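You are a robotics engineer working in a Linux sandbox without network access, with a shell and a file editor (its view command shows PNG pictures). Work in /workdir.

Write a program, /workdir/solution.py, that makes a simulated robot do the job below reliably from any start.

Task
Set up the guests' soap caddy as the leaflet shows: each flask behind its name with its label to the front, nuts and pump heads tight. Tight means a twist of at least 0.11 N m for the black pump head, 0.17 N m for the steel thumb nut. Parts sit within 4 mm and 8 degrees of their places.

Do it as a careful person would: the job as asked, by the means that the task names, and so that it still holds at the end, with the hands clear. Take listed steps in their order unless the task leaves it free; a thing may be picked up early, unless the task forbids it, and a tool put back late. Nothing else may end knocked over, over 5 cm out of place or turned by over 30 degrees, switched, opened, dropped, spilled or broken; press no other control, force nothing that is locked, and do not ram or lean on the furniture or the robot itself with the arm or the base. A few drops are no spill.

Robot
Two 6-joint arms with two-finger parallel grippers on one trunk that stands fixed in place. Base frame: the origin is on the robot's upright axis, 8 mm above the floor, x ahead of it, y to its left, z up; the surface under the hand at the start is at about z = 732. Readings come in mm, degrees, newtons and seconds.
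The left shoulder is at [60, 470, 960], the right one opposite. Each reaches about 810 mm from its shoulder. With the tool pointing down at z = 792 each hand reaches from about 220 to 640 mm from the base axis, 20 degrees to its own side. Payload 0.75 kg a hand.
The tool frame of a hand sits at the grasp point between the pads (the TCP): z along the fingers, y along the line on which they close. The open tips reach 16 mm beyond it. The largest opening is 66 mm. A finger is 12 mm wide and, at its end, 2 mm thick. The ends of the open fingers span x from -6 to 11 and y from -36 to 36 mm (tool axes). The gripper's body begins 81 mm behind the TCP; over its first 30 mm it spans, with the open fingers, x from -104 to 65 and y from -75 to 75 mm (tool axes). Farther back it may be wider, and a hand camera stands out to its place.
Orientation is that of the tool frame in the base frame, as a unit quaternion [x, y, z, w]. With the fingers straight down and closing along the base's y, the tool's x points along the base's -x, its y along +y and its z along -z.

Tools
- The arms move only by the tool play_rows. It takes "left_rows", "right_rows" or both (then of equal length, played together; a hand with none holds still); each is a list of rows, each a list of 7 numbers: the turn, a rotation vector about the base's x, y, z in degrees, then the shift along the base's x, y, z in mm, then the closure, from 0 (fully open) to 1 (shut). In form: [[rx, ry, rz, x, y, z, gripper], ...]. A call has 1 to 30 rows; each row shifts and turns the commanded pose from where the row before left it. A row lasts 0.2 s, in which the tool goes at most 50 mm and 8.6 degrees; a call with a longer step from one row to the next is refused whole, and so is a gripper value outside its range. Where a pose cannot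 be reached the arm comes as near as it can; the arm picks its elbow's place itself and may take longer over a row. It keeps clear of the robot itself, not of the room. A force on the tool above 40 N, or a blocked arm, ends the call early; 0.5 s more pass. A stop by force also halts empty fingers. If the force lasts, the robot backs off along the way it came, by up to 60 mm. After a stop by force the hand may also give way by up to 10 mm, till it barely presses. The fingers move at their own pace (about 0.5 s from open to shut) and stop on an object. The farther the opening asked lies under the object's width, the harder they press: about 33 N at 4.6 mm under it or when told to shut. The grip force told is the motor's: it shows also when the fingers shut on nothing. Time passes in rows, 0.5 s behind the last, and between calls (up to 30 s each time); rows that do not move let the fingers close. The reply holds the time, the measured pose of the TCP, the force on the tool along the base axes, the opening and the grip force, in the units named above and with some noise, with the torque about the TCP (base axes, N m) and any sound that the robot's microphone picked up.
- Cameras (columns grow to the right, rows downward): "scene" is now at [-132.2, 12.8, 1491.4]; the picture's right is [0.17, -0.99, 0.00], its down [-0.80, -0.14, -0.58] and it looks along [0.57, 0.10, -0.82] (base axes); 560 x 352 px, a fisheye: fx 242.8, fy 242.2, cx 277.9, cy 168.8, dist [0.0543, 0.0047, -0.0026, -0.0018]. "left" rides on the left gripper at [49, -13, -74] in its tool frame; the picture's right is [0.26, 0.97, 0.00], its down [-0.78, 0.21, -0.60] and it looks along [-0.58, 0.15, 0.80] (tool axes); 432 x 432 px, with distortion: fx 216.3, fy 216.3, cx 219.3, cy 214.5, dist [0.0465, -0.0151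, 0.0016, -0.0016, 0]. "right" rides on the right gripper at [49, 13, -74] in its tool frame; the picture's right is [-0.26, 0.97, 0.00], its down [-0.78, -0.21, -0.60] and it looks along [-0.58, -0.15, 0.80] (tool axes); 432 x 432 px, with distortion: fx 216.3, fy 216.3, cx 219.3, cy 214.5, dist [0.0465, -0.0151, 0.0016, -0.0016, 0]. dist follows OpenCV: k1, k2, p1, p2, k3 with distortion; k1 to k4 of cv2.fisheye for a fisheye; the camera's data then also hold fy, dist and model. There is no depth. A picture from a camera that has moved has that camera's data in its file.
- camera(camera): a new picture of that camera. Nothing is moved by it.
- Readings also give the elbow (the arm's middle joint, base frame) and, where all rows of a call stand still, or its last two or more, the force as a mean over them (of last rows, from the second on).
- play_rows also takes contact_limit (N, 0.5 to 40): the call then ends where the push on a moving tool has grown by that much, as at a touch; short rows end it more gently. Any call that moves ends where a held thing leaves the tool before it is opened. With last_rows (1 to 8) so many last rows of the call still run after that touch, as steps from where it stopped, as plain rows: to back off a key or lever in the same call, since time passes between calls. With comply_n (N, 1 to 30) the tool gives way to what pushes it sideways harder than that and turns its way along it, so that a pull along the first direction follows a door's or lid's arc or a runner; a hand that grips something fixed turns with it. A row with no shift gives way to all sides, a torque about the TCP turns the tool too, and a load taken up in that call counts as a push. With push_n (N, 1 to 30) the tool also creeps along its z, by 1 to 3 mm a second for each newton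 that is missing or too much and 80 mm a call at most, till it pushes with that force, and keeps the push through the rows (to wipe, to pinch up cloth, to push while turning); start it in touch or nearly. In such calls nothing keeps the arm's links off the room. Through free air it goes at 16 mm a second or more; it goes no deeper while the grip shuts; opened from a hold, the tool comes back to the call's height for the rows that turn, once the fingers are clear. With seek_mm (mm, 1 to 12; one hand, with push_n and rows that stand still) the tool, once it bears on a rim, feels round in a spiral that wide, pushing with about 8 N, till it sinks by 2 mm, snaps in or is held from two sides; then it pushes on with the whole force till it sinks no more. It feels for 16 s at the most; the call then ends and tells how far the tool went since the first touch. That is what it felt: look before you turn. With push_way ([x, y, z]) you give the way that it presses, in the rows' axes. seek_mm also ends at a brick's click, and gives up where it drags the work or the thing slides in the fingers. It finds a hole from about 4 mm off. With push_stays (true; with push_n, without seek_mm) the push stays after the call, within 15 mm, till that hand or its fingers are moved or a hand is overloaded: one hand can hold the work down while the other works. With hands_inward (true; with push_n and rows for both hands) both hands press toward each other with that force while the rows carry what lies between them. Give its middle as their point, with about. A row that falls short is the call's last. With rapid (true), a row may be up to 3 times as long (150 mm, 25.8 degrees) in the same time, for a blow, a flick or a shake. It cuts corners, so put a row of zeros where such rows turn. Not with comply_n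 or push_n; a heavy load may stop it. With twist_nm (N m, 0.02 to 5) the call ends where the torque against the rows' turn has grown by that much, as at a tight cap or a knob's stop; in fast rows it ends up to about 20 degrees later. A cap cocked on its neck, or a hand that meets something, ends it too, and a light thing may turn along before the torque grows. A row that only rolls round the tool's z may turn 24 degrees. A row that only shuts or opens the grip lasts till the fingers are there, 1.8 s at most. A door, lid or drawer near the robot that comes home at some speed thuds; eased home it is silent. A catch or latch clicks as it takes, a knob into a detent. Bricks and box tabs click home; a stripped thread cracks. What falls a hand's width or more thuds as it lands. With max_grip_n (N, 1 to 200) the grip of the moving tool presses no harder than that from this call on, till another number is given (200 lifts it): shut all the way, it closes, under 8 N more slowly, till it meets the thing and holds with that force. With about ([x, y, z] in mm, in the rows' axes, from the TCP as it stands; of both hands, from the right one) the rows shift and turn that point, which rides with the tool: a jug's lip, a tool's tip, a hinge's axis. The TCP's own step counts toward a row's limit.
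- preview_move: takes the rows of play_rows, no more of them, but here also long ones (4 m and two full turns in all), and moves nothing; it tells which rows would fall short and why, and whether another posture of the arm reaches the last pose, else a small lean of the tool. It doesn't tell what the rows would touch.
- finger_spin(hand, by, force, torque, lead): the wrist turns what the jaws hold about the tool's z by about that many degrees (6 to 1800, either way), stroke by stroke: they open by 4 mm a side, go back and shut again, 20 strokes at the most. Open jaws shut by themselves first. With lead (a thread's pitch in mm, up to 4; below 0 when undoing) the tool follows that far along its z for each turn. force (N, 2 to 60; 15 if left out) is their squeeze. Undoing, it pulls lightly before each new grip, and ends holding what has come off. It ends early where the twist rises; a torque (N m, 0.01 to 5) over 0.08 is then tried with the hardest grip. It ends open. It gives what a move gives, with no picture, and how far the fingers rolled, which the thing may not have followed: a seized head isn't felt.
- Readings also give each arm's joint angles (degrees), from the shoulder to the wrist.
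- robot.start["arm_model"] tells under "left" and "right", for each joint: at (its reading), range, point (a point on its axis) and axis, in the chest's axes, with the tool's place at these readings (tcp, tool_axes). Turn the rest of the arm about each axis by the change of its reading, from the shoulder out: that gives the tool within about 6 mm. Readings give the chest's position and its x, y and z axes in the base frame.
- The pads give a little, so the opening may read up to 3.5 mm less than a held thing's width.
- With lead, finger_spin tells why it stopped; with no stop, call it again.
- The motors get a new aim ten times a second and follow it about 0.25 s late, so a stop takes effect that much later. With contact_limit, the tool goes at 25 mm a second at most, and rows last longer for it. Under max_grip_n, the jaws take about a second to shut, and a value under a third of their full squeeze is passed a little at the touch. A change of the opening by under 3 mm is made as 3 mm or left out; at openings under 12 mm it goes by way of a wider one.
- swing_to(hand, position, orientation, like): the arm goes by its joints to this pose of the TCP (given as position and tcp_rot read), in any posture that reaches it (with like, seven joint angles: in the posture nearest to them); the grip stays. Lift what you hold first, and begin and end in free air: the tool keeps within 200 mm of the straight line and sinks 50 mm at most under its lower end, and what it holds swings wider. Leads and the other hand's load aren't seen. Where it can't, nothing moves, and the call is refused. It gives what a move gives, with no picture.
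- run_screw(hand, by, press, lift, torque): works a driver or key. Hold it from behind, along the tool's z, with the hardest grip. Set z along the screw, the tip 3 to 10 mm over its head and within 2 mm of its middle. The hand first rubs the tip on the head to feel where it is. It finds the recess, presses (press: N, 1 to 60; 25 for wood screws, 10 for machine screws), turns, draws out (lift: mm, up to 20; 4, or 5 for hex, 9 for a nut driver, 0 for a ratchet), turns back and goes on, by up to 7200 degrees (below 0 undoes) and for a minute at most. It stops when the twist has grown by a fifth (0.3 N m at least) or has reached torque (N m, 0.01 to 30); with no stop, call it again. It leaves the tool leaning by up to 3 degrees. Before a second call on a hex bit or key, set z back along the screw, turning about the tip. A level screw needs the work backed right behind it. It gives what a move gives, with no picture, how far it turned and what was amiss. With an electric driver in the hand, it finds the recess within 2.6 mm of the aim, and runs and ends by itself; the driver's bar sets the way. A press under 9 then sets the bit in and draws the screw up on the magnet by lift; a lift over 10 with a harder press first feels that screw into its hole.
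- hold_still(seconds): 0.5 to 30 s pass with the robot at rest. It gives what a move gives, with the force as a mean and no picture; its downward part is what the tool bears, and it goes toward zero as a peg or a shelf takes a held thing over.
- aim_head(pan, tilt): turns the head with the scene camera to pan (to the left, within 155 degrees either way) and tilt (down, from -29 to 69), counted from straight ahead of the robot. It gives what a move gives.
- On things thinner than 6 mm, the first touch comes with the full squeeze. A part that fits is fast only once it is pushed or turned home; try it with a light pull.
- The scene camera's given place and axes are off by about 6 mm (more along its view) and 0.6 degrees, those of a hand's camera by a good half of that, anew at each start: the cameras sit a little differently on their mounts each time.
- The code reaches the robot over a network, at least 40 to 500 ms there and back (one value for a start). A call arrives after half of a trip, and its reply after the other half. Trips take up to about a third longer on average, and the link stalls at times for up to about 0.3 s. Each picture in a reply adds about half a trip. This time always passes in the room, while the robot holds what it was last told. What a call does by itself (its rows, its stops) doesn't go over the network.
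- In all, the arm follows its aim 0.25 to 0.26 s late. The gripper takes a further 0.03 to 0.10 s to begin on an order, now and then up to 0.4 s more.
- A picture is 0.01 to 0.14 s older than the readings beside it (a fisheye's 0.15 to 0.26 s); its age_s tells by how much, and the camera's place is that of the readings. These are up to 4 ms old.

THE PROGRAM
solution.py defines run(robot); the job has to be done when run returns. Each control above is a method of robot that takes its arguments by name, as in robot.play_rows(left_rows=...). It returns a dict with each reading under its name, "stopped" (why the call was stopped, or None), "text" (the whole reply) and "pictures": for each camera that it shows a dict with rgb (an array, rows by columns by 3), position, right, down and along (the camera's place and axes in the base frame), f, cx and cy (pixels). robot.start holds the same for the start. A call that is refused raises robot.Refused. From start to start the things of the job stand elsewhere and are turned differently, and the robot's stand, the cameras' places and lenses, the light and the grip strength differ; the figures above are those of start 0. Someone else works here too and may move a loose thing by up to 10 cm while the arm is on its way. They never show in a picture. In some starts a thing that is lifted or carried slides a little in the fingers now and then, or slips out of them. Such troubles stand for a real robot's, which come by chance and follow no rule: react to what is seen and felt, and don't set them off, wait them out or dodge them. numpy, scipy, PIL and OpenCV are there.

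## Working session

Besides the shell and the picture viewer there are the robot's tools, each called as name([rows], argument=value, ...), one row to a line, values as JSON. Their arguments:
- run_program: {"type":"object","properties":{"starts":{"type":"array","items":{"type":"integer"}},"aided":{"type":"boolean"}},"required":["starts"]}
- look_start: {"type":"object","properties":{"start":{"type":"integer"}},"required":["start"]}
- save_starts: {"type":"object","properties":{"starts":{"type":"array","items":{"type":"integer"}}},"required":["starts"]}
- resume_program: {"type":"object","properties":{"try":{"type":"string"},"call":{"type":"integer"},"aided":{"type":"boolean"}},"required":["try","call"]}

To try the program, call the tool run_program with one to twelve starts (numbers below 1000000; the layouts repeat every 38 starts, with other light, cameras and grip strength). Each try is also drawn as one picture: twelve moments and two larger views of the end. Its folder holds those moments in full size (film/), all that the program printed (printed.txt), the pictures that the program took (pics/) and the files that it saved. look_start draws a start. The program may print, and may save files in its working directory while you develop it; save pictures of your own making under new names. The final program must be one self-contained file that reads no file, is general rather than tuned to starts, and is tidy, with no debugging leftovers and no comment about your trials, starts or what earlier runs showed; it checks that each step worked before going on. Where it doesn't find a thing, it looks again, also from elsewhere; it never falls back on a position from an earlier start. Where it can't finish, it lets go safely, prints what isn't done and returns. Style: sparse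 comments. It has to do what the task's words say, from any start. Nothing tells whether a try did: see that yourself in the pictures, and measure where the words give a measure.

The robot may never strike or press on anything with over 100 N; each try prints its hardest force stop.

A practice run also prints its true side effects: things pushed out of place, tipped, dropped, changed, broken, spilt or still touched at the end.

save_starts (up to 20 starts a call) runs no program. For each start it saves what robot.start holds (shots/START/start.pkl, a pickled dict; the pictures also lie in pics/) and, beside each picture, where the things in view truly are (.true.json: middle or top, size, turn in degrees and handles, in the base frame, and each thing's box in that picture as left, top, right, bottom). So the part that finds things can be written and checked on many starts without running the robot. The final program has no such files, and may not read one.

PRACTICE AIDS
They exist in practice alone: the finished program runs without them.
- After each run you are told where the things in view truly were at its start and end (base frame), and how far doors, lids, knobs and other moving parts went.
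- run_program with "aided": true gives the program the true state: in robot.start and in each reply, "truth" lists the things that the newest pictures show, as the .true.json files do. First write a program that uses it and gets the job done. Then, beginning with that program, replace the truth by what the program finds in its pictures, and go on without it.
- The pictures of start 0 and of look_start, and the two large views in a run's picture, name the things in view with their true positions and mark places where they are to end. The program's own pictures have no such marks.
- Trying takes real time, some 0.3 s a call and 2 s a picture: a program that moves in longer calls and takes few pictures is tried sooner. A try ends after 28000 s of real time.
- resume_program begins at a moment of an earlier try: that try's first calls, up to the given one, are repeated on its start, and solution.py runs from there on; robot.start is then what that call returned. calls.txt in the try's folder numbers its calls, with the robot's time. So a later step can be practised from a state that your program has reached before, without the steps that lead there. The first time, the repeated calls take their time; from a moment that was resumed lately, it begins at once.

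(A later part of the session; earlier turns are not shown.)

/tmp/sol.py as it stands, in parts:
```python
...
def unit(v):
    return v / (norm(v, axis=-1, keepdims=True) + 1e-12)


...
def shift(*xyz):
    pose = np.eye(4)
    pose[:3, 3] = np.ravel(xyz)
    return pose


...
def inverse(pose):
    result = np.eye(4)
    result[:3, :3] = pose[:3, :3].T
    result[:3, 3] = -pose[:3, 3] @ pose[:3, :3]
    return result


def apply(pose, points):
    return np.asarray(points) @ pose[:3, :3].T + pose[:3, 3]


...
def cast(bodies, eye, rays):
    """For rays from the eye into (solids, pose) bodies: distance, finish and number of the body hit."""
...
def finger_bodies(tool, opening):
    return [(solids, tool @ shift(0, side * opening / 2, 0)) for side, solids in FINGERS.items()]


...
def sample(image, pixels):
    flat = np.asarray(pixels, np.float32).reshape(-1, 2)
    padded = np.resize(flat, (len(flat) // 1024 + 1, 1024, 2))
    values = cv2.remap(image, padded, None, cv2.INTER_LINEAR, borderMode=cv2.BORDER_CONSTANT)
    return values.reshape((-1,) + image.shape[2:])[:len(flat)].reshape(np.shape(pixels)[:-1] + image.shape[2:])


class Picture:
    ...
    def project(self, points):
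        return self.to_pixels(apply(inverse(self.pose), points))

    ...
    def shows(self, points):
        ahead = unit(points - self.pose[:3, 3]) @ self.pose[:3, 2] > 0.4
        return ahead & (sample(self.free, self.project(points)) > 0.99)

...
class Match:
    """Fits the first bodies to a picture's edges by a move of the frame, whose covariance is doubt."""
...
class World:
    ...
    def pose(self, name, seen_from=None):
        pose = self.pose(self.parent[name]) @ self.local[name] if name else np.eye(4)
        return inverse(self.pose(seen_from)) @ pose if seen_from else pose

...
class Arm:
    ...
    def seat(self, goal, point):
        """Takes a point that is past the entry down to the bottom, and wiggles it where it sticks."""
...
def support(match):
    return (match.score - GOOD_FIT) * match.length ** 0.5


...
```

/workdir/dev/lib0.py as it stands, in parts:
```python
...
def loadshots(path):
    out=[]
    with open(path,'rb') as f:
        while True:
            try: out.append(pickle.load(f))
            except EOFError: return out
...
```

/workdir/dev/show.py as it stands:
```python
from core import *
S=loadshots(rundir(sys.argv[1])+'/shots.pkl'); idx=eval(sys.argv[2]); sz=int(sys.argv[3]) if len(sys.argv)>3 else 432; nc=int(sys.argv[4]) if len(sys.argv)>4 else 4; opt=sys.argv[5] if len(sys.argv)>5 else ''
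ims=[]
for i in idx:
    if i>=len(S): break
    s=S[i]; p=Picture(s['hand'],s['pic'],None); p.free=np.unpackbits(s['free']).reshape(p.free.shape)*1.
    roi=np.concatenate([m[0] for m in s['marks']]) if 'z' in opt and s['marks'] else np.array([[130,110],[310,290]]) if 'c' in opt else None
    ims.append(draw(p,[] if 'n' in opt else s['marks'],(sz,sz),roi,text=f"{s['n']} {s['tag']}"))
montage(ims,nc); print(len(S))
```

run_program(starts=[404,412,416,418,419,420,422,423,424,425,426,427], aided=true)

```text
start 404: the program ran to its end; ended at 2141 s after 995 calls; force stops 0; side effects: none; picture: runs/064_start404/film.png
truly, at the start (base frame, mm): black bottle caddy middle [383.0, -127.0, 806.0], turned -124.0 degrees; steel drip dish middle [362.0, 254.0, 740.0], turned -94.0 degrees; teal shampoo flask middle [515.0, 119.0, 804.0], turned -76.0 degrees; pink conditioner flask middle [421.0, 390.0, 804.0], turned -112.0 degrees; orange shower gel flask middle [426.0, 136.0, 804.0], turned -140.0 degrees; silver lock plate middle [242.0, -4.0, 750.0], turned -89.0 degrees; steel thumb nut middle [301.0, -292.0, 741.0], turned -72.0 degrees; black pump head middle [385.0, -360.0, 822.0], turned -91.0 degrees; black pump head middle [384.0, -422.0, 822.0], turned -91.0 degrees; black pump head middle [382.0, -484.0, 822.0], turned -91.0 degrees; grey plate rest middle [242.0, -4.0, 740.0], turned -89.0 degrees; grey drying stand middle [391.0, -422.0, 790.0], turned -91.0 degrees; soap caddy leaflet middle [717.0, 155.0, 866.0], turned -91.0 degrees; notebook middle [607.0, -498.0, 740.0], turned -19.0 degrees
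truly, at the end (base frame, mm): black bottle caddy middle [377.0, -130.0, 806.0], turned -124.0 degrees; steel drip dish middle [352.0, -114.0, 750.0], turned -124.0 degrees; teal shampoo flask middle [433.0, -92.0, 814.0], turned -125.0 degrees; pink conditioner flask middle [398.0, -144.0, 814.0], turned -125.0 degrees; orange shower gel flask middle [363.0, -195.0, 814.0], turned -125.0 degrees; silver lock plate middle [398.0, -144.0, 867.0], turned 57.0 degrees; steel thumb nut middle [335.0, -237.0, 878.0], turned 100.0 degrees; black pump head middle [427.0, -88.0, 846.0], turned -126.0 degrees; black pump head middle [392.0, -140.0, 846.0], turned -122.0 degrees; black pump head middle [357.0, -191.0, 846.0], turned -124.0 degrees; grey drying stand middle [390.0, -422.0, 790.0], turned -91.0 degrees
248 !! [261] stopped in row 7 (right hand): the held thing left the tool; the commanded pose i
248 lock plate: the plate did not come along
987 The caddy is set up.
pecks 12 moves 13 cpu 124 di te pi or lo nu nu pu pu pu

start 412: the program ran to its end; ended at 2262 s after 1135 calls; force stops 1, the hardest at 40 N; side effects: none; picture: runs/064_start412/film.png
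truly, at the start (base frame, mm): black bottle caddy middle [416.0, 41.0, 803.0], turned -99.0 degrees; steel drip dish middle [259.0, 345.0, 737.0], turned -127.0 degrees; teal shampoo flask middle [318.0, 212.0, 801.0], turned 147.0 degrees; pink conditioner flask middle [470.0, 405.0, 801.0], turned -17.0 degrees; orange shower gel flask middle [534.0, 231.0, 801.0], turned -46.0 degrees; silver lock plate middle [244.0, 31.0, 747.0], turned -69.0 degrees; steel thumb nut middle [377.0, -166.0, 738.0], turned 29.0 degrees; steel thumb nut middle [262.0, -237.0, 738.0], turned -79.0 degrees; black pump head middle [536.0, -168.0, 819.0], turned -86.0 degrees; black pump head middle [540.0, -230.0, 819.0], turned -86.0 degrees; black pump head middle [529.0, -316.0, 743.0], turned -88.0 degrees; grey plate rest middle [244.0, 31.0, 737.0], turned -69.0 degrees; grey drying stand middle [547.0, -230.0, 787.0], turned -86.0 degrees
truly, at the end (base frame, mm): black bottle caddy middle [419.0, 38.0, 803.0], turned -100.0 degrees; steel drip dish middle [389.0, 43.0, 747.0], turned 80.0 degrees; teal shampoo flask middle [454.0, 95.0, 811.0], turned -103.0 degrees; pink conditioner flask middle [443.0, 34.0, 811.0], turned -103.0 degrees; orange shower gel flask middle [432.0, -27.0, 811.0], turned -102.0 degrees; silver lock plate middle [443.0, 34.0, 864.0], turned -100.0 degrees; black pump head middle [447.0, 97.0, 843.0], turned -104.0 degrees; black pump head middle [436.0, 35.0, 843.0], turned -97.0 degrees; black pump head middle [425.0, -26.0, 843.0], turned -98.0 degrees
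32 !! [69] stopped in row 2 (left hand): the force on the tool passed its limit at 40 N (the 
32 drip dish: the dish does not sit right
1129 The caddy is set up.
pecks 16 moves 13 cpu 146 di te pi or lo nu nu pu pu pu

start 416: the program ran to its end; ended at 2459 s after 1295 calls; force stops 0; side effects: none; picture: runs/064_start416/film.png
truly, at the start (base frame, mm): black bottle caddy middle [439.0, 45.0, 809.0], turned -77.0 degrees; steel drip dish middle [283.0, 285.0, 743.0], turned 175.0 degrees; teal shampoo flask middle [436.0, 337.0, 807.0], turned -100.0 degrees; pink conditioner flask middle [444.0, 448.0, 807.0], turned -105.0 degrees; orange shower gel flask middle [448.0, 242.0, 807.0], turned -93.0 degrees; silver lock plate middle [271.0, 5.0, 753.0], turned -73.0 degrees; steel thumb nut middle [456.0, -213.0, 744.0], turned -58.0 degrees; steel thumb nut middle [387.0, -267.0, 744.0], turned -19.0 degrees; black pump head middle [530.0, -163.0, 825.0], turned -73.0 degrees; black pump head middle [548.0, -223.0, 825.0], turned -73.0 degrees; black pump head middle [567.0, -282.0, 825.0], turned -73.0 degrees; grey plate rest middle [271.0, 5.0, 743.0], turned -73.0 degrees; grey drying stand middle [555.0, -220.0, 793.0], turned -73.0 degrees
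truly, at the end (base frame, mm): black bottle caddy middle [442.0, 47.0, 809.0], turned -78.0 degrees; steel drip dish middle [412.0, 39.0, 753.0], turned -78.0 degrees; teal shampoo flask middle [454.0, 112.0, 817.0], turned -79.0 degrees; pink conditioner flask middle [466.0, 51.0, 817.0], turned -80.0 degrees; orange shower gel flask middle [479.0, -9.0, 817.0], turned -81.0 degrees; silver lock plate middle [465.0, 52.0, 870.0], turned 102.0 degrees; steel thumb nut middle [444.0, 161.0, 881.0], turned 92.0 degrees; black pump head middle [447.0, 111.0, 849.0], turned -79.0 degrees; black pump head middle [460.0, 48.0, 849.0], turned -67.0 degrees; black pump head middle [472.0, -11.0, 849.0], turned -77.0 degrees; soap caddy leaflet middle [617.0, 453.0, 868.0], turned -85.0 degrees
274 !! DROP first nut from 68
274 left thumb nut: injected drop
316 !! DROP second nut from 51
316 left thumb nut: injected drop
562 !! [593] stopped in row 19 (right hand): the held thing left the tool; the commanded pose 
562 left thumb nut: stopped in row 19 (right hand): the held thing left the tool; the commande
1287 The caddy is set up.
pecks 13 moves 14 cpu 153 di te pi or lo nu nu pu pu[ 2.8 -0.4  0. ]/11 pu

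start 418: the program ran to its end; ended at 3146 s after 1429 calls; force stops 0; side effects: none; picture: runs/064_start418/film.png
truly, at the start (base frame, mm): black bottle caddy middle [485.0, -100.0, 817.0], turned 71.0 degrees; steel drip dish middle [321.0, 293.0, 751.0], turned 140.0 degrees; teal shampoo flask middle [435.0, 211.0, 815.0], turned 75.0 degrees; pink conditioner flask middle [462.0, 297.0, 815.0], turned 15.0 degrees; orange shower gel flask middle [436.0, 84.0, 815.0], turned -94.0 degrees; silver lock plate middle [305.0, -84.0, 761.0], turned -116.0 degrees; black pump head middle [443.0, -347.0, 833.0], turned -114.0 degrees; black pump head middle [418.0, -404.0, 833.0], turned -114.0 degrees; black pump head middle [393.0, -460.0, 833.0], turned -114.0 degrees; grey plate rest middle [305.0, -84.0, 751.0], turned -116.0 degrees; grey drying stand middle [424.0, -407.0, 801.0], turned -114.0 degrees; soap caddy leaflet middle [685.0, 272.0, 876.0], turned -100.0 degrees
truly, at the end (base frame, mm): black bottle caddy middle [480.0, -101.0, 817.0], turned 71.0 degrees; steel drip dish middle [510.0, -110.0, 761.0], turned 71.0 degrees; teal shampoo flask middle [438.0, -151.0, 825.0], turned 71.0 degrees; pink conditioner flask middle [456.0, -93.0, 825.0], turned 70.0 degrees; orange shower gel flask middle [476.0, -34.0, 825.0], turned 70.0 degrees; silver lock plate middle [458.0, -93.0, 878.0], turned -109.0 degrees; steel thumb nut middle [421.0, -199.0, 888.0], turned 31.0 degrees; black pump head middle [483.0, -205.0, 764.0], turned 60.0 degrees; black pump head middle [483.0, -36.0, 857.0], turned 72.0 degrees; black pump head middle [463.0, -96.0, 857.0], turned 69.0 degrees; grey drying stand middle [422.0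, -408.0, 801.0], turned -114.0 degrees
32 drip dish: the dish does not sit right
196 !! [209] None ['heard: thud']
196 !! DROP teal flask from 178
196 teal flask: injected drop
411 !! [424] None ['heard: thud']
411 !! DROP plate from 208
411 lock plate: injected drop
1410 Not done: P teal flask
pecks 14 moves 15 cpu 244 di te pi or lo nu pu[-35.4 -54.9 -93. ]/-11 pu pu

start 419: the program ran to its end; ended at 3144 s after 1641 calls; force stops 0; side effects: none; picture: runs/064_start419/film.png
truly, at the start (base frame, mm): black bottle caddy middle [388.0, -113.0, 807.0], turned -101.0 degrees; steel drip dish middle [308.0, 226.0, 741.0], turned -57.0 degrees; teal shampoo flask middle [434.0, 266.0, 805.0], turned 44.0 degrees; pink conditioner flask middle [381.0, 361.0, 805.0], turned -102.0 degrees; orange shower gel flask middle [450.0, 102.0, 805.0], turned 33.0 degrees; silver lock plate middle [221.0, -102.0, 751.0], turned -68.0 degrees; steel thumb nut middle [363.0, -293.0, 742.0], turned -73.0 degrees; steel thumb nut middle [361.0, -434.0, 742.0], turned 162.0 degrees; black pump head middle [533.0, -221.0, 823.0], turned -102.0 degrees; black pump head middle [520.0, -282.0, 823.0], turned -102.0 degrees; black pump head middle [507.0, -343.0, 823.0], turned -102.0 degrees; grey plate rest middle [221.0, -102.0, 741.0], turned -68.0 degrees; grey drying stand middle [527.0, -284.0, 791.0], turned -102.0 degrees; soap caddy leaflet middle [675.0, 52.0, 867.0], turned -112.0 degrees
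truly, at the end (base frame, mm): black bottle caddy middle [384.0, -113.0, 807.0], turned -101.0 degrees; steel drip dish middle [355.0, -107.0, 751.0], turned 79.0 degrees; teal shampoo flask middle [420.0, -57.0, 815.0], turned -102.0 degrees; pink conditioner flask middle [408.0, -118.0, 815.0], turned -102.0 degrees; orange shower gel flask middle [397.0, -179.0, 815.0], turned -101.0 degrees; silver lock plate middle [407.0, -117.0, 868.0], turned -101.0 degrees; steel thumb nut middle [387.0, -228.0, 879.0], turned 52.0 degrees; black pump head middle [413.0, -56.0, 847.0], turned -100.0 degrees; black pump head middle [401.0, -117.0, 847.0], turned -99.0 degrees; black pump head middle [390.0, -178.0, 847.0], turned -100.0 degrees; grey drying stand middle [528.0, -282.0, 791.0], turned -102.0 degrees
117 !! [130] None ['heard: thud']
117 !! DROP orange flask from 168
117 orange flask: injected drop
202 !! DROP pink flask from 106
202 pink flask: injected drop
435 !! [450] None ['heard: thud']
435 !! DROP first nut from 193
1633 The caddy is set up.
pecks 13 moves 16 cpu 180 di te pi or lo nu nu pu pu pu

start 420: the program ran to its end; ended at 2848 s after 1297 calls; force stops 0; side effects: none; picture: runs/064_start420/film.png
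truly, at the start (base frame, mm): black bottle caddy middle [434.0, 149.0, 814.0], turned -91.0 degrees; steel drip dish middle [269.0, 597.0, 748.0], turned -8.0 degrees; teal shampoo flask middle [480.0, 420.0, 812.0], turned -55.0 degrees; pink conditioner flask middle [346.0, 472.0, 812.0], turned -54.0 degrees; orange shower gel flask middle [341.0, 323.0, 812.0], turned -94.0 degrees; silver lock plate middle [258.0, 136.0, 758.0], turned -101.0 degrees; steel thumb nut middle [355.0, -84.0, 749.0], turned -107.0 degrees; steel thumb nut middle [474.0, -65.0, 749.0], turned -51.0 degrees; black pump head middle [595.0, -36.0, 830.0], turned -102.0 degrees; black pump head middle [582.0, -96.0, 830.0], turned -102.0 degrees; black pump head middle [569.0, -157.0, 830.0], turned -102.0 degrees; grey plate rest middle [258.0, 136.0, 748.0], turned -101.0 degrees; grey drying stand middle [589.0, -98.0, 798.0], turned -102.0 degrees
truly, at the end (base frame, mm): black bottle caddy middle [433.0, 149.0, 814.0], turned -91.0 degrees; steel drip dish middle [403.0, 148.0, 758.0], turned 89.0 degrees; teal shampoo flask middle [458.0, 211.0, 822.0], turned -92.0 degrees; pink conditioner flask middle [457.0, 148.0, 822.0], turned -93.0 degrees; orange shower gel flask middle [456.0, 87.0, 822.0], turned -90.0 degrees; silver lock plate middle [457.0, 150.0, 875.0], turned 89.0 degrees; black pump head middle [465.0, 37.0, 765.0], turned -133.0 degrees; black pump head middle [451.0, 211.0, 854.0], turned -88.0 degrees; black pump head middle [450.0, 149.0, 854.0], turned -93.0 degrees; grey plate rest middle [249.0, 143.0, 748.0], turned -102.0 degrees
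32 !! [47] None ['heard: thud']
32 !! DROP dish from 131
32 drip dish: injected drop
271 !! DROP plate from 161
271 lock plate: injected drop
371 !! DROP second nut from 54
371 left thumb nut: injected drop
1278 Not done: P orange flask
pecks 11 moves 15 cpu 241 di te pi or lo nu pu[ 49.4  15.7 -89. ]/-42 pu pu

start 422: the program ran to its end; ended at 2819 s after 1474 calls; force stops 0; side effects: none; picture: runs/064_start422/film.png
truly, at the start (base frame, mm): black bottle caddy middle [415.0, 8.0, 817.0], turned -74.0 degrees; steel drip dish middle [337.0, 338.0, 751.0], turned -99.0 degrees; teal shampoo flask middle [514.0, 197.0, 815.0], turned -97.0 degrees; pink conditioner flask middle [452.0, 298.0, 815.0], turned 95.0 degrees; orange shower gel flask middle [424.0, 204.0, 815.0], turned 28.0 degrees; silver lock plate middle [251.0, 21.0, 761.0], turned -104.0 degrees; steel thumb nut middle [304.0, -217.0, 752.0], turned -136.0 degrees; steel thumb nut middle [413.0, -330.0, 752.0], turned -102.0 degrees; black pump head middle [546.0, -212.0, 833.0], turned -115.0 degrees; black pump head middle [520.0, -268.0, 833.0], turned -115.0 degrees; black pump head middle [494.0, -324.0, 833.0], turned -115.0 degrees; grey plate rest middle [251.0, 21.0, 751.0], turned -104.0 degrees; grey drying stand middle [526.0, -271.0, 801.0], turned -115.0 degrees; soap caddy leaflet middle [694.0, 186.0, 877.0], turned -101.0 degrees
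truly, at the end (base frame, mm): black bottle caddy middle [416.0, 8.0, 817.0], turned -74.0 degrees; steel drip dish middle [388.0, -1.0, 761.0], turned -73.0 degrees; teal shampoo flask middle [423.0, 75.0, 825.0], turned -76.0 degrees; pink conditioner flask middle [440.0, 16.0, 825.0], turned -75.0 degrees; orange shower gel flask middle [458.0, -44.0, 825.0], turned -75.0 degrees; silver lock plate middle [441.0, 16.0, 878.0], turned -74.0 degrees; steel thumb nut middle [409.0, 123.0, 889.0], turned -135.0 degrees; black pump head middle [416.0, 73.0, 857.0], turned -73.0 degrees; black pump head middle [434.0, 13.0, 857.0], turned -72.0 degrees; black pump head middle [451.0, -46.0, 857.0], turned -72.0 degrees; grey drying stand middle [527.0, -271.0, 801.0], turned -115.0 degrees
32 !! [46] stopped in row 13 (left hand): the held thing left the tool; the commanded pose is
32 drip dish: stopped in row 13 (left hand): the held thing left the tool; the commanded pose
74 drip dish: the grip missed the dish
348 !! [365] None ['heard: thud']
348 !! DROP second nut from 112
348 left thumb nut: injected drop
394 left thumb nut: the first nut is not where it was
1445 Not done: P teal flask
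pecks 13 moves 16 cpu 175 di te pi or lo nu pu pu pu

start 423: the program ran to its end; ended at 2173 s after 1156 calls; force stops 0; side effects: none; picture: runs/064_start423/film.png
truly, at the start (base frame, mm): black bottle caddy middle [434.0, -70.0, 806.0], turned -116.0 degrees; steel drip dish middle [372.0, 385.0, 740.0], turned -102.0 degrees; teal shampoo flask middle [586.0, 91.0, 804.0], turned -116.0 degrees; pink conditioner flask middle [573.0, 184.0, 804.0], turned 165.0 degrees; orange shower gel flask middle [414.0, 123.0, 804.0], turned 163.0 degrees; silver lock plate middle [229.0, -47.0, 750.0], turned -80.0 degrees; black pump head middle [410.0, -307.0, 822.0], turned -76.0 degrees; black pump head middle [425.0, -368.0, 822.0], turned -76.0 degrees; black pump head middle [440.0, -428.0, 822.0], turned -76.0 degrees; grey drying stand middle [432.0, -366.0, 790.0], turned -76.0 degrees; grey plate rest middle [229.0, -47.0, 740.0], turned -80.0 degrees; notebook middle [669.0, -436.0, 740.0], turned -18.0 degrees; mug middle [629.0, -683.0, 781.0], turned -142.0 degrees
truly, at the end (base frame, mm): black bottle caddy middle [438.0, -73.0, 806.0], turned -120.0 degrees; steel drip dish middle [413.0, -57.0, 750.0], turned -120.0 degrees; teal shampoo flask middle [491.0, -32.0, 814.0], turned -122.0 degrees; pink conditioner flask middle [460.0, -86.0, 814.0], turned -121.0 degrees; orange shower gel flask middle [428.0, -140.0, 814.0], turned -122.0 degrees; silver lock plate middle [459.0, -86.0, 867.0], turned 59.0 degrees; steel thumb nut middle [403.0, -183.0, 878.0], turned 161.0 degrees; black pump head middle [485.0, -29.0, 846.0], turned -121.0 degrees; black pump head middle [453.0, -83.0, 846.0], turned -116.0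 degrees; black pump head middle [422.0, -136.0, 846.0], turned -121.0 degrees; grey drying stand middle [430.0, -366.0, 790.0], turned -76.0 degrees
32 drip dish: the dish is not where it was
1147 The caddy is set up.
pecks 13 moves 14 cpu 124 di te pi or lo nu nu pu pu pu

start 424: the program ran to its end; ended at 2365 s after 1234 calls; force stops 0; side effects: none; picture: runs/064_start424/film.png
truly, at the start (base frame, mm): black bottle caddy middle [514.0, 2.0, 817.0], turned -86.0 degrees; steel drip dish middle [329.0, 273.0, 751.0], turned 81.0 degrees; teal shampoo flask middle [625.0, 320.0, 815.0], turned -102.0 degrees; pink conditioner flask middle [483.0, 367.0, 815.0], turned 54.0 degrees; orange shower gel flask middle [593.0, 195.0, 815.0], turned -75.0 degrees; silver lock plate middle [324.0, 18.0, 761.0], turned -117.0 degrees; steel thumb nut middle [332.0, -142.0, 752.0], turned -107.0 degrees; steel thumb nut middle [400.0, -275.0, 752.0], turned -129.0 degrees; black pump head middle [498.0, -249.0, 833.0], turned -71.0 degrees; black pump head middle [518.0, -307.0, 833.0], turned -71.0 degrees; black pump head middle [536.0, -393.0, 764.0], turned -100.0 degrees; grey plate rest middle [324.0, 18.0, 751.0], turned -117.0 degrees; grey drying stand middle [525.0, -305.0, 801.0], turned -71.0 degrees
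truly, at the end (base frame, mm): black bottle caddy middle [507.0, 0.0, 817.0], turned -88.0 degrees; steel drip dish middle [476.0, -2.0, 761.0], turned -88.0 degrees; teal shampoo flask middle [530.0, 62.0, 825.0], turned -91.0 degrees; pink conditioner flask middle [532.0, 1.0, 825.0], turned -90.0 degrees; orange shower gel flask middle [534.0, -62.0, 825.0], turned -90.0 degrees; silver lock plate middle [532.0, 1.0, 878.0], turned -88.0 degrees; black pump head middle [523.0, 62.0, 857.0], turned -85.0 degrees; black pump head middle [525.0, 0.0, 857.0], turned -85.0 degrees; black pump head middle [528.0, -59.0, 857.0], turned -117.0 degrees; grey drying stand middle [525.0, -305.0, 801.0], turned -71.0 degrees
1228 The caddy is set up.
pecks 14 moves 12 cpu 139 di te pi or lo nu nu pu pu pu[-2.3  0.7  0. ]/-29

start 425: the program ran to its end; ended at 2562 s after 1493 calls; force stops 0; side effects: none; picture: runs/064_start425/film.png
truly, at the start (base frame, mm): black bottle caddy middle [519.0, 148.0, 811.0], turned -72.0 degrees; steel drip dish middle [386.0, 371.0, 745.0], turned 92.0 degrees; teal shampoo flask middle [562.0, 363.0, 809.0], turned -80.0 degrees; pink conditioner flask middle [343.0, 516.0, 809.0], turned -168.0 degrees; orange shower gel flask middle [473.0, 332.0, 809.0], turned 71.0 degrees; silver lock plate middle [324.0, 141.0, 755.0], turned -77.0 degrees; steel thumb nut middle [430.0, -8.0, 745.0], turned 2.0 degrees; steel thumb nut middle [477.0, -212.0, 745.0], turned -64.0 degrees; black pump head middle [616.0, -90.0, 827.0], turned -64.0 degrees; black pump head middle [643.0, -145.0, 827.0], turned -64.0 degrees; black pump head middle [670.0, -201.0, 827.0], turned -64.0 degrees; grey plate rest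 middle [324.0, 141.0, 745.0], turned -77.0 degrees; grey drying stand middle [650.0, -142.0, 795.0], turned -64.0 degrees
truly, at the end (base frame, mm): black bottle caddy middle [512.0, 145.0, 811.0], turned -78.0 degrees; steel drip dish middle [483.0, 138.0, 755.0], turned 102.0 degrees; teal shampoo flask middle [524.0, 211.0, 819.0], turned -78.0 degrees; pink conditioner flask middle [537.0, 150.0, 819.0], turned -79.0 degrees; orange shower gel flask middle [549.0, 89.0, 819.0], turned -81.0 degrees; silver lock plate middle [536.0, 151.0, 872.0], turned 102.0 degrees; steel thumb nut middle [560.0, 40.0, 882.0], turned 29.0 degrees; black pump head middle [517.0, 209.0, 851.0], turned -80.0 degrees; black pump head middle [530.0, 148.0, 851.0], turned -78.0 degrees; black pump head middle [543.0, 87.0, 851.0], turned -71.0 degrees; grey plate rest middle [324.0, 141.0, 745.0], turned -77.0 degrees
1153 P orange flask: the first pump is not where it was
1485 The caddy is set up.
pecks 14 moves 15 cpu 119 di te pi or lo nu pu pu pu[1.2 0.  0. ]/7

start 426: the program ran to its end; ended at 536 s after 299 calls; force stops 0; side effects: none; picture: runs/064_start426/film.png
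truly, at the start (base frame, mm): black bottle caddy middle [463.0, -64.0, 821.0], turned -89.0 degrees; steel drip dish middle [354.0, 239.0, 755.0], turned -123.0 degrees; teal shampoo flask middle [512.0, 251.0, 819.0], turned -114.0 degrees; pink conditioner flask middle [496.0, 338.0, 819.0], turned -100.0 degrees; orange shower gel flask middle [513.0, 149.0, 819.0], turned 6.0 degrees; silver lock plate middle [298.0, -32.0, 765.0], turned -76.0 degrees; steel thumb nut middle [232.0, -202.0, 756.0], turned -34.0 degrees; steel thumb nut middle [340.0, -297.0, 756.0], turned -64.0 degrees; black pump head middle [447.0, -323.0, 837.0], turned -103.0 degrees; black pump head middle [434.0, -383.0, 837.0], turned -103.0 degrees; black pump head middle [420.0, -444.0, 837.0], turned -103.0 degrees; grey plate rest middle [298.0, -32.0, 755.0], turned -76.0 degrees; grey drying stand middle [440.0, -385.0, 805.0], turned -103.0 degrees
truly, at the end (base frame, mm): black bottle caddy middle [439.0, -75.0, 821.0], turned -87.0 degrees; steel drip dish middle [357.0, 252.0, 755.0], turned -92.0 degrees; teal shampoo flask middle [512.0, 251.0, 819.0], turned -114.0 degrees; pink conditioner flask middle [496.0, 338.0, 819.0], turned -100.0 degrees; orange shower gel flask middle [513.0, 149.0, 819.0], turned 6.0 degrees; silver lock plate middle [298.0, -32.0, 765.0], turned -76.0 degrees; steel thumb nut middle [232.0, -202.0, 756.0], turned -34.0 degrees; steel thumb nut middle [340.0, -297.0, 756.0], turned -64.0 degrees; black pump head middle [447.0, -323.0, 837.0], turned -103.0 degrees; black pump head middle [434.0, -383.0, 837.0], turned -103.0 degrees; black pump head middle [420.0, -444.0, 837.0], turned -103.0 degrees; grey drying stand middle [440.0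, -385.0, 805.0], turned -103.0 degrees
32 !! [64] stopped in row 3 (left hand): the arm was blocked (hand on something outside); the
32 drip dish: stopped in row 3 (left hand): the arm was blocked (hand on something outside); 
64 !! [65] None ['the left wrist leant on something, up to 10 N']
119 drip dish: the grip missed the dish
197 !! [209] stopped in row 3 (right hand): the held thing left the tool; the commanded pose i
197 drip dish: stopped in row 3 (right hand): the held thing left the tool; the commanded pose
237 !! [252] stopped in row 5 (right hand): the arm was blocked; the commanded pose is now the
280 Not done: drip dish, teal flask, pink flask, orange flask, lock plate, left thumb nut, rig
pecks 1 moves 6 cpu 85 di[-330.8  -33.7  -10. ]/-5 te[-259.7   64.7  -10. ]/-27 pi[-409.5   53.3  -10. ]/-13 or[-281.8   60.4  -10. ]/93 lo[ -50.3 -163.8 -117. ]/11 nu[   4.  -238.6 -137. ]/0 pu[186.1 -23.2 -24. ]/-16 pu[245.3 -39.4 -24. ]/-16 pu[305.5 -56.5 -24. ]/-16

start 427: the program ran to its end; ended at 2118 s after 1012 calls; force stops 0; side effects: none; picture: runs/064_start427/film.png
truly, at the start (base frame, mm): black bottle caddy middle [402.0, -108.0, 804.0], turned 93.0 degrees; steel drip dish middle [308.0, 123.0, 738.0], turned -89.0 degrees; teal shampoo flask middle [546.0, 90.0, 802.0], turned 142.0 degrees; pink conditioner flask middle [491.0, 256.0, 802.0], turned -130.0 degrees; orange shower gel flask middle [404.0, 124.0, 802.0], turned -174.0 degrees; silver lock plate middle [251.0, -107.0, 748.0], turned -97.0 degrees; steel thumb nut middle [297.0, -281.0, 738.0], turned -103.0 degrees; black pump head middle [425.0, -330.0, 820.0], turned -90.0 degrees; black pump head middle [425.0, -392.0, 820.0], turned -90.0 degrees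; black pump head middle [426.0, -454.0, 820.0], turned -90.0 degrees; grey plate rest middle [251.0, -107.0, 738.0], turned -97.0 degrees; grey drying stand middle [432.0, -392.0, 788.0], turned -90.0 degrees; soap caddy leaflet middle [739.0, 64.0, 863.0], turned -100.0 degrees
truly, at the end (base frame, mm): black bottle caddy middle [398.0, -109.0, 804.0], turned 92.0 degrees; steel drip dish middle [428.0, -107.0, 748.0], turned 92.0 degrees; teal shampoo flask middle [375.0, -172.0, 812.0], turned 89.0 degrees; pink conditioner flask middle [373.0, -110.0, 812.0], turned 90.0 degrees; orange shower gel flask middle [371.0, -48.0, 812.0], turned 90.0 degrees; silver lock plate middle [373.0, -110.0, 865.0], turned 92.0 degrees; steel thumb nut middle [377.0, -222.0, 875.0], turned 25.0 degrees; black pump head middle [378.0, -47.0, 844.0], turned 93.0 degrees; black pump head middle [380.0, -109.0, 844.0], turned 94.0 degrees; black pump head middle [382.0, -172.0, 844.0], turned 90.0 degrees; grey drying stand middle [431.0, -392.0, 788.0], turned -90.0 degrees
1004 The caddy is set up.
pecks 13 moves 10 cpu 110 di te pi or lo nu pu pu pu
```

```bash
cd /workdir/dev; sed -n '/CHECKPOINT 32/,$p' ../runs/064_start426/log.txt | grep -vE "plain" | cut -c1-230 | head -90
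```

```text
** CHECKPOINT 32 t 54.2 cpu 56 recovered
== [32] dish left lean 38 w1.5 to caddy cost 2.6 [  0.  -31.1  10. ] 0 True
#11 [35] left dish 0.47/298/1.8 e[179.5 -15.3 -50.4  -3.4]
#12 [38] left dish 0.50/303/0.2 e[179.5 -15.2 -50.3  -3.4]
#13 [40] left dish 0.51/310/2.6 e[179.3 -13.9 -47.7  -3.7]
#14 [44] left dish 0.45/152/0.7 e[179.5 -15.1 -48.5  -3.6]
#15 [49] left whole 0.54/250/3.4 | caddy 0.57/234/2.0 e[-0.8 10.5 -5.4 -3.4] | stand 0.18/60/1.0 | dish 0.39/230/4.8 e[-178.6    8.8   47.     4.6]
#16 [50] right whole 0.64/837/2.7 | caddy 0.62/841/2.2 e[-0.7 10.3 -5.5 -3.2] | dish 0.53/364/3.8 e[-176.3   10.    46.8    5.4]
#17 [54] left whole 0.74/45/1.6 | caddy 0.71/42/0.7 e[-0.7 10.3 -5.4 -3.4] | stand 0.35/46/0.7 | dish 0.50/137/5.3 e[-177.3    8.7   44.7   -4.3]
#18 [55] right whole 0.59/825/1.0 | caddy 0.60/816/1.0 e[-0.7 10.2 -5.5 -3.5] | dish 0.26/392/3.2 e[-177.3    8.7   44.7   -4.4]
#19 [57] left whole 0.71/53/1.5 | caddy 0.68/53/1.1 e[-0.7 10.2 -5.5 -3.5] | stand 0.31/57/1.0 | dish 0.48/137/2.2 e[-176.7    9.3   45.5   -2.8]
#20 [58] right whole 0.59/831/0.7 | caddy 0.58/826/0.7 e[-0.7 10.3 -5.5 -3.6] | dish 0.48/375/2.2 e[-175.4   10.4   43.6   -0.6]
   step [ -0.1  -1.1  -1.1 -11.1]
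   step [  0.1  -0.9  -0.1 -12.6]
   step [  0.1   0.2   0.3 -13.4]
   step [ -0.2  -1.2   0.6 -11.1]
   step [  0.    0.1  -0.5 -10.4]
!! [64] play_rows stopped in row 3 (left hand): the arm was blocked (hand on something outside); the commanded pose is now the measured one ['the left wrist leant on something, up to 16 N']
Setback at the drip dish: stopped in row 3 (left hand): the arm was blocked (hand on something outside); the commanded pose is now the measured one
** CHECKPOINT 64 t 132.2 cpu 58 recover
!! [65] play_rows None ['the left wrist leant on something, up to 10 N']
   choose dish left [0.05, 0.06, 0.06, -0.11, -0.12, -0.22, -0.26, -0.23, -0.23, 0.06, 0.06] False
#23 [73] left dish 0.45/130/6.5 e[-178.4    9.1  -51.9   -6.1]
#24 [78] left dish 0.47/131/1.7 e[-178.6   12.   -51.8   -3.9]
   step [ -0.   -1.3   1.4 -15.1]
   step [ -0.1  -0.4   1.2 -13.7]
   step [ -0.1   0.6   0.2 -11. ]
   step [ 0.  -0.5  0.9 -8.8]
   step [ 0.3 -0.5  1.  -6.5]
   step [-0.1  0.3 -0.5 -6.1]
   step [ 0.2  1.6 -1.7 -1.5]
   step [ 0.1  1.  -1.1 -0.8]
   step [ 0.   0.4 -0.6 -0.1]
   step [ 0.1  0.3 -0.5  0.1]
  [88] lowered dish [-0.3 -0.3 -0.1 -0.3  0.5 -0.1] [-2.5, 1.6, 12.2] 2.0
   choose dish caddy [0.17, 0.19] True [440.8 -71.  749. ]  e[   2.1   83.8 -323.     1. ]
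** CHECKPOINT 119 t 228.7 cpu 65 recovered
== [119] dish right lean -10 w1.5 to caddy cost 0.5 [  0.  -31.1  10. ] 0 True
#36 [122] right whole 0.67/1251/1.1 | caddy 0.71/942/1.0 e[-0.8 11.3 -5.6 -4.7] | stand 0.82/58/1.0 | dish 0.60/297/0.3 e[   2.1   83.5 -322.9    1.1]
#37 [124] right whole 0.70/1330/0.9 | caddy 0.73/1030/1.2 e[-0.8 11.3 -5.5 -4.7] | stand 0.81/57/0.3 | dish 0.63/304/0.2 e[   2.1   83.6 -322.8    1.1]
#38 [126] right whole 0.69/1166/1.3 | caddy 0.72/846/1.5 e[-0.8 11.3 -5.5 -4.7] | stand 0.81/34/0.2 | dish 0.61/322/0.4 e[   2.1   83.5 -322.4    1. ]
Setback at the drip dish: the grip missed the dish
** CHECKPOINT 130 t 247.4 cpu 66 recover
** CHECKPOINT 158 t 296.1 cpu 69 recovered
== [158] dish right lean 10 w1.5 to caddy cost 0.2 [  0.  -31.1  10. ] 0 True
#50 [161] right whole 0.52/899/2.0 | caddy 0.61/600/1.3 e[-0.7  9.8 -5.3 -5.3] | dish 0.64/340/3.4 e[   2.2   82.4 -328.2    0.1]
#51 [164] right whole 0.64/980/0.9 | caddy 0.62/642/1.0 e[-0.7  9.8 -5.2 -5.3] | dish 0.72/339/2.7 e[   2.1   82.3 -330.3   -0.1]
#52 [167] right whole 0.55/1052/1.8 | caddy 0.60/699/2.2 e[-0.7  9.8 -5.2 -5.3] | dish 0.55/369/2.3 e[   2.2   82.  -331.8   -0.3]
Setback at the drip dish: the grip missed the dish
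** CHECKPOINT 169 t 314.7 cpu 70 recover
** CHECKPOINT 197 t 364.6 cpu 74 recovered
== [197] dish right lean -20 w1.5 to caddy cost 0.4 [  0.  -31.1  10. ] 0 True
#64 [200] right whole 0.66/1046/0.8 | caddy 0.74/804/1.8 e[-0.8  9.9 -5.3 -6.3] | stand 0.77/26/1.7 | dish 0.58/280/0.7 e[   2.1   82.9 -326.6   -1.1]
#65 [202] right whole 0.69/1336/1.5 | caddy 0.73/1008/1.7 e[-0.8  9.9 -5.3 -6.3] | stand 0.77/29/0.2 | dish 0.58/321/0.4 e[   2.2   83.  -326.3   -1.2]
#66 [204] right whole 0.67/968/2.4 | caddy 0.70/578/2.7 e[-0.8  9.9 -5.4 -6.2] | stand 0.72/13/0.2 | dish 0.60/345/0.2 e[   2.2   82.9 -326.3   -1.1]
#67 [208] right whole 0.46/351/2.4 | caddy 0.46/343/2.2 e[-0.1 10.1 -7.7 -6.2] | dish 0.84/182/5.9 e[   4.3   78.9 -331.5    5.1]
!! [209] play_rows stopped in row 3 (right hand): the held thing left the tool; the commanded pose is now the measured one []
Setback at the drip dish: stopped in row 3 (right hand): the held thing left the tool; the commanded pose is now the measured one
** CHECKPOINT 209 t 384.7 cpu 75 recover
   choose dish caddy [0.23, 0.19] True [434.1 -75.7 744.1]  e[   4.5   77.1 -327.7   -3.9]
** CHECKPOINT 237 t 431.2 cpu 79 recovered
== [237] dish right lean 0 w1.5 to caddy cost 1.7 [  0.  -31.1  10. ] 0 True
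#79 [240] right whole 0.46/902/1.6 | caddy 0.49/816/1.3 e[-0.3 10.2 -5.3 -6.8] | stand 0.64/172/1.2 | dish 0.40/268/4.0 e[   3.    78.9 -328.1   -2.7]
#80 [243] right whole 0.56/1086/1.2 | caddy 0.61/796/1.2 e[-0.4 10.1 -5.2 -6.9] | stand 0.64/130/0.6 | dish 0.57/260/4.0 e[   4.7   76.7 -328.1   -2.1]
#81 [245] right whole 0.58/805/1.0 | caddy 0.59/501/1.7 e[-0.3 10.1 -5.2 -6.9] | stand 0.72/136/0.7 | dish 0.56/292/0.6 e[   4.9   76.4 -328.3   -2.2]
#82 [251] right whole 0.21/162/1.0 | caddy 0.21/162/1.0 e[-2.3 10.1 -3.2 -7.9] | dish 0.80/165/4.0 e[   5.6   74.1 -331.8    5.7]
!! [252] play_rows stopped in row 5 (right hand): the arm was blocked; the commanded pose is now the measured one []
Setback at the drip dish: stopped in row 5 (right hand): the arm was blocked; the commanded pose is now the measured one
** CHECKPOINT 252 t 456.0 cpu 80 recover
   choose dish caddy [0.17, 0.2] True [413.8 -81.3 753.9]  e[   4.9   56.8 -333.3    5.9]
** CHECKPOINT 280 t 504.6 cpu 84 recovered
== [280] dish right lean 20 w1.5 to caddy cost 0.2 [  0.  -31.1  10. ] 0 True
#94 [283] right whole 0.54/924/0.7 | caddy 0.68/428/1.0 e[-0.1 10.4 -4.1 -7.3] | dish 0.68/506/6.9 e[   4.7   55.7 -333.2    9.1]
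#95 [286] right whole 0.58/879/1.4 | caddy 0.75/391/1.2 e[-0.1 10.4 -4.  -7.4] | dish 0.65/506/3.9 e[   4.5   53.3 -333.6    9.3]
#96 [289] right whole 0.66/1086/0.6 | caddy 0.72/553/0.9 e[-0.1 10.4 -4.  -7.4] | dish 0.61/548/2.2 e[   4.6   53.1 -335.1    9.4]
Setback at the drip dish: the grip missed the dish
Not done: drip dish, teal flask, pink flask, orange flask, lock plate, left thumb nut, right thumb nut, pump head on the teal flask, pump head on the pink flask, pump head on the orange flask
** CHECKPOINT 298 t 535.9 cpu 85 end
```

View /workdir/runs/064_start426/film.png

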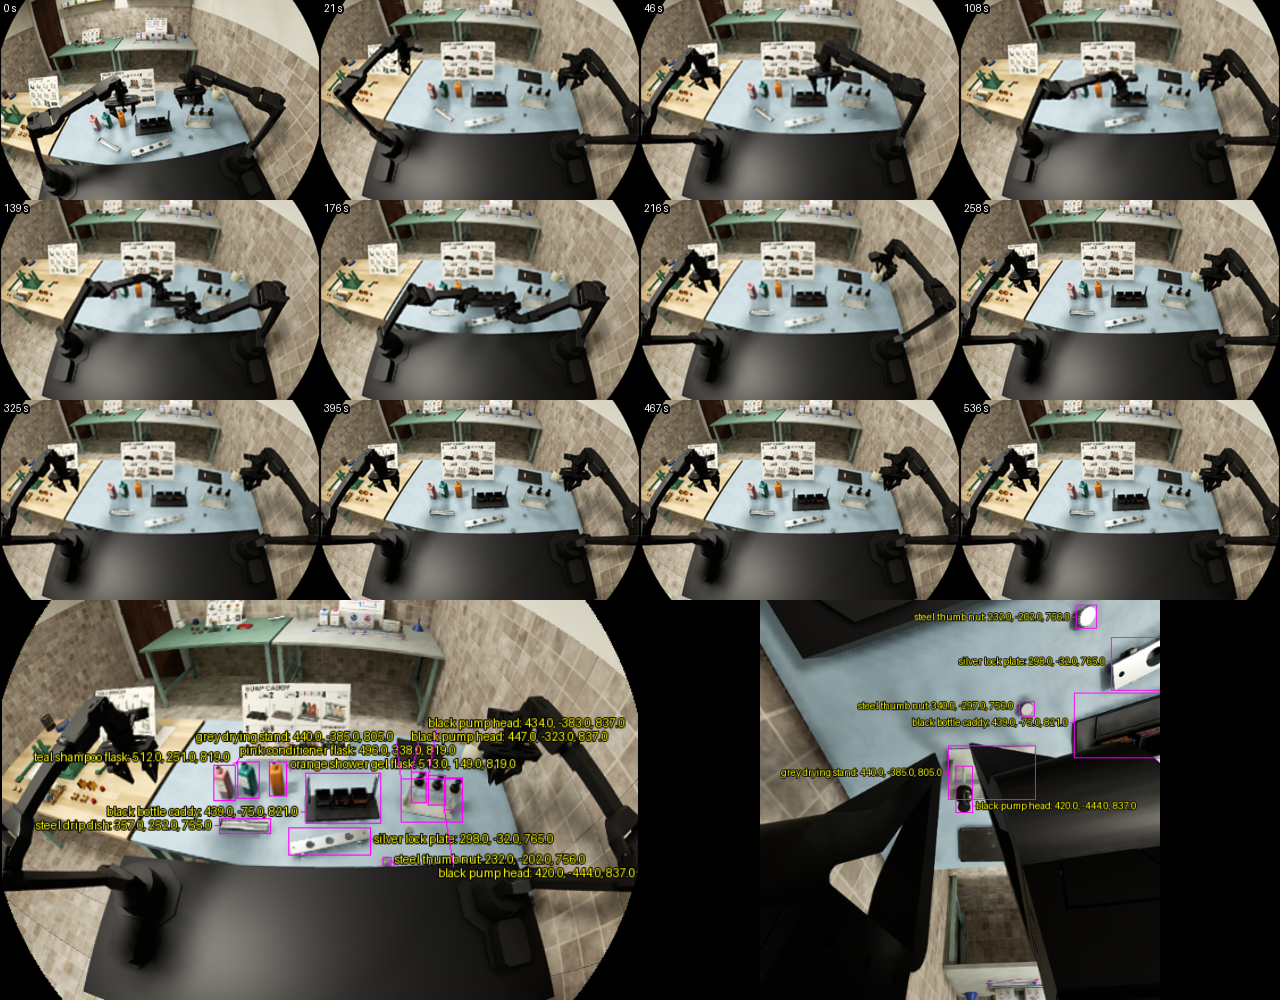

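```bash
cd /workdir/dev; cat > t16.py <<'E'
from core import *
def pic_of(s):
    pic=Picture(s['hand'],s['pic'],None); pic.free=np.unpackbits(s['free'])[:pic.free.size].reshape(pic.free.shape).astype(np.float32); pic.pose=s['pose']; return pic
if __name__=='__main__':
  for d in sorted(sum([glob.glob(f'/workdir/runs/{k}*') for k in sys.argv[1:]],[])):
    if not os.path.exists(d+'/shots.pkl'): continue
    out=[]; seen=Counter()
    for s in loadshots(d+'/shots.pkl'):
        n=' '.join(s['tag'].split()[2:])
        if n in('dish','plate') and seen[n]<2:
            seen[n]+=1; pic=pic_of(s); p=s['poses'][n]; O=[(SHAPES[a],q) for a,q in s['poses'].items() if a in SHAPES and a!=n]
            M=[Match(pic,[(SHAPES[n],p@shift(x,0,0))]+O,p@shift(x,0,0),np.diag(np.square((.3,.3,1.5,8,3,.5)))) for x in (0,-100,-80,-60,-40,-20,20,40,60,80,100)]
            far=[m for m in M[1:] if norm(m.pose[:3,3]-M[0].pose[:3,3])>10]; b=max(far,key=support)
            out.append(f'{n[0]} {M[0].score:.2f} {support(M[0]):.1f}/{support(b):.1f}@{apply(inverse(p),b.pose[:3,3])[0]:.0f}')
    print(d[-12:],' | '.join(out),flush=True)
E
(timeout 500 python3 t16.py 064 > /tmp/a.txt & timeout 500 python3 t16.py 062 061 > /tmp/b.txt; wait); cat /tmp/a.txt /tmp/b.txt; python3 show.py 064_start426 "[11,13,14,16,20,36]" 300 3 n
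```

```text
064_start404 d 0.81 10.0/7.7@34 | d 0.84 8.7/6.3@61 | p 0.82 13.9/9.6@62 | p 0.81 13.8/9.3@62
064_start412 d 0.82 8.2/6.3@-43 | d 0.82 8.3/6.2@-43 | p 0.80 14.7/9.2@62 | p 0.80 14.8/9.4@62
064_start416 d 0.81 8.0/6.5@-40 | d 0.81 8.1/6.6@-55 | p 0.79 12.1/7.9@62 | p 0.80 12.6/8.1@62
064_start418 d 0.86 7.8/7.4@10 | d 0.85 9.0/8.3@11 | p 0.82 12.4/7.8@-62 | p 0.81 12.5/8.1@-62
064_start419 d 0.84 8.8/8.3@11 | d 0.84 8.8/8.5@11 | p 0.78 12.9/6.2@63 | p 0.78 13.2/7.0@63
064_start420 d 0.85 8.9/6.9@-40 | d 0.84 8.9/6.9@-41 | p 0.82 13.6/9.1@-62 | p 0.81 13.5/9.3@-62
064_start422 d 0.82 8.0/7.2@-19 | d 0.82 7.9/7.2@-20 | p 0.82 13.5/8.6@-62 | p 0.81 13.4/8.7@-62
064_start423 d 0.45 1.2/7.2@50 | d 0.36 -0.3/7.3@77 | p 0.82 13.7/7.8@62 | p 0.82 13.4/7.6@62
064_start424 d 0.83 8.3/7.5@24 | d 0.81 8.3/7.3@20 | p 0.75 10.5/9.4@62 | p 0.74 10.6/9.2@62
064_start425 d 0.74 8.1/8.0@14 | d 0.79 7.6/7.3@15 | p 0.81 12.0/8.4@-62 | p 0.81 12.3/8.8@-62
064_start426 d 0.45 1.3/6.9@54 | d 0.46 1.6/7.0@53
064_start427 d 0.84 8.4/7.7@17 | d 0.84 8.4/7.4@18 | p 0.81 13.6/9.4@62 | p 0.81 14.0/9.6@62
062_start402 d 0.84 8.0/7.6@16 | d 0.83 7.8/7.5@14 | p 0.81 12.6/8.2@62 | p 0.82 12.9/8.0@62
062_start403 d 0.76 6.5/5.9@-38 | d 0.75 6.4/6.2@-15 | p 0.81 12.5/8.4@62 | p 0.81 12.4/8.1@62
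062_start404 d 0.82 7.5/7.2@20 | d 0.82 7.5/7.1@17 | p 0.82 13.7/9.8@62 | p 0.81 13.7/9.4@62
062_start405 d 0.83 7.8/7.5@-18 | d 0.83 7.8/7.2@-18 | p 0.80 13.0/7.7@62 | p 0.81 13.5/7.7@62
062_start406 d 0.80 7.0/7.1@-43 | d 0.81 7.4/7.2@-18 | p 0.81 12.1/7.9@62 | p 0.79 12.1/8.3@62
062_start407 d 0.79 7.0/7.3@44 | d 0.80 7.5/7.7@46 | p 0.78 11.9/7.0@62 | p 0.77 12.1/7.1@62
062_start408 d 0.81 7.7/5.5@38 | d 0.81 7.8/5.7@27 | p 0.80 11.7/8.8@62 | p 0.80 11.9/9.1@62
062_start409 d 0.83 7.3/6.3@-60 | d 0.83 7.2/6.2@-60 | p 0.82 13.3/8.5@-62 | p 0.82 13.4/8.8@-62
062_start410 d 0.81 8.4/6.5@-43 | d 0.83 8.6/7.6@-11 | p 0.81 12.1/10.5@62 | p 0.81 12.6/10.6@62
062_start411 d 0.83 7.9/7.5@19 | d 0.84 7.8/7.5@20 | p 0.79 11.9/7.5@62 | p 0.78 11.7/7.8@62
062_start413 d 0.83 8.0/7.2@-18 | d 0.84 8.0/7.2@-18 | p 0.67 8.8/5.5@-62 | p 0.66 8.4/5.5@-62
062_start414 d 0.83 8.4/7.0@-15 | d 0.82 8.2/7.1@-41 | p 0.81 12.1/9.5@62 | p 0.79 11.7/9.0@62
97
```

View /workdir/pics/m.png

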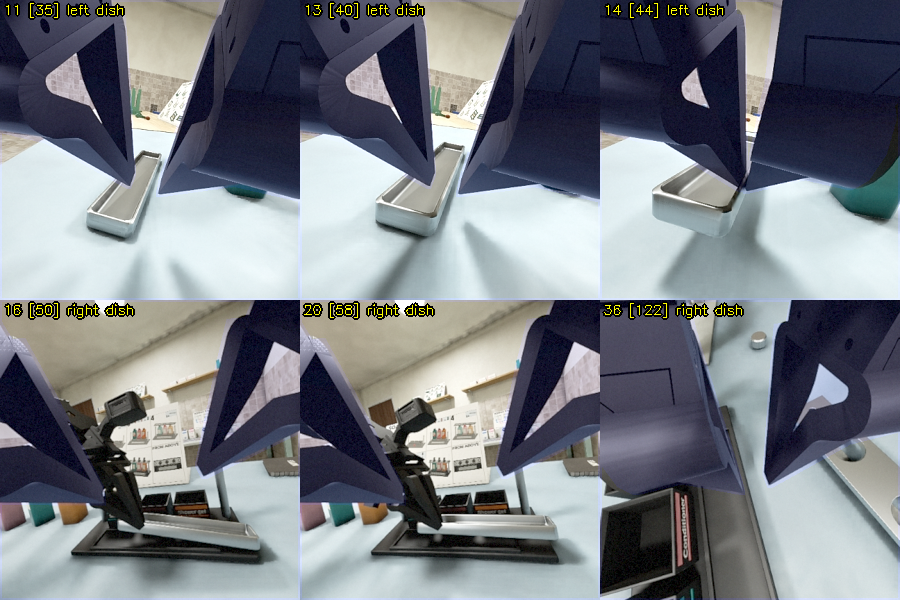

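```bash
cd /workdir/dev; cat > t17.py <<'E'
from t16 import *
R={}
patch=np.stack(np.meshgrid(np.linspace(-75,75,16),np.linspace(-16,16,5),13),axis=-1).reshape(-1,3)
for d in sorted(sum([glob.glob(f'/workdir/runs/{k}*') for k in sys.argv[1:]],[])):
    for s in loadshots(d+'/shots.pkl')[:60]:
        P=s['poses']
        if 'dish' not in P or 'caddy' not in P or d.endswith('426'): continue
        pic=pic_of(s); seat=P['caddy']@STEPS[0][0].local; dist=norm(seat[:3,3]-P['dish'][:3,3]); O=[(SHAPES[a],q) for a,q in P.items() if a in SHAPES and a!='dish']
        for h in HANDS:
            if h!=s['hand']: O+=finger_bodies(P[h],20)+[(HAND,P[h])]
        for k,p in [('seat' if dist<6 else 'table' if abs(P['dish'][2,3]-P['table'][2,3])<3 else 'held',P['dish'])]+[('empty',seat)]*int(dist>200):
            pts=apply(p,patch); eye=pic.pose[:3,3]; ok=pic.shows(pts)&(cast(O,eye,unit(pts-eye))[0]>norm(pts-eye,axis=1))
            if ok.mean()>.2: R.setdefault(k,[]).append(sample(pic.tone,pic.project(pts[ok]))[:,0].mean())
for k,v in R.items(): print(k,len(v),np.round(np.percentile(v,[0,2,10,50,90,98,100])*100))
E
timeout 500 python3 t17.py 064 062 063
```

```text
Traceback (most recent call last):
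  File "/workdir/dev/t17.py", line 5, in <module>
    for s in loadshots(d+'/shots.pkl')[:60]:
             ~~~~~~~~~^^^^^^^^^^^^^^^^
  File "/workdir/dev/lib0.py", line 73, in loadshots
    with open(path,'rb') as f:
         ~~~~^^^^^^^^^^^
FileNotFoundError: [Errno 2] No such file or directory: '/workdir/runs/063_start418/shots.pkl'
```

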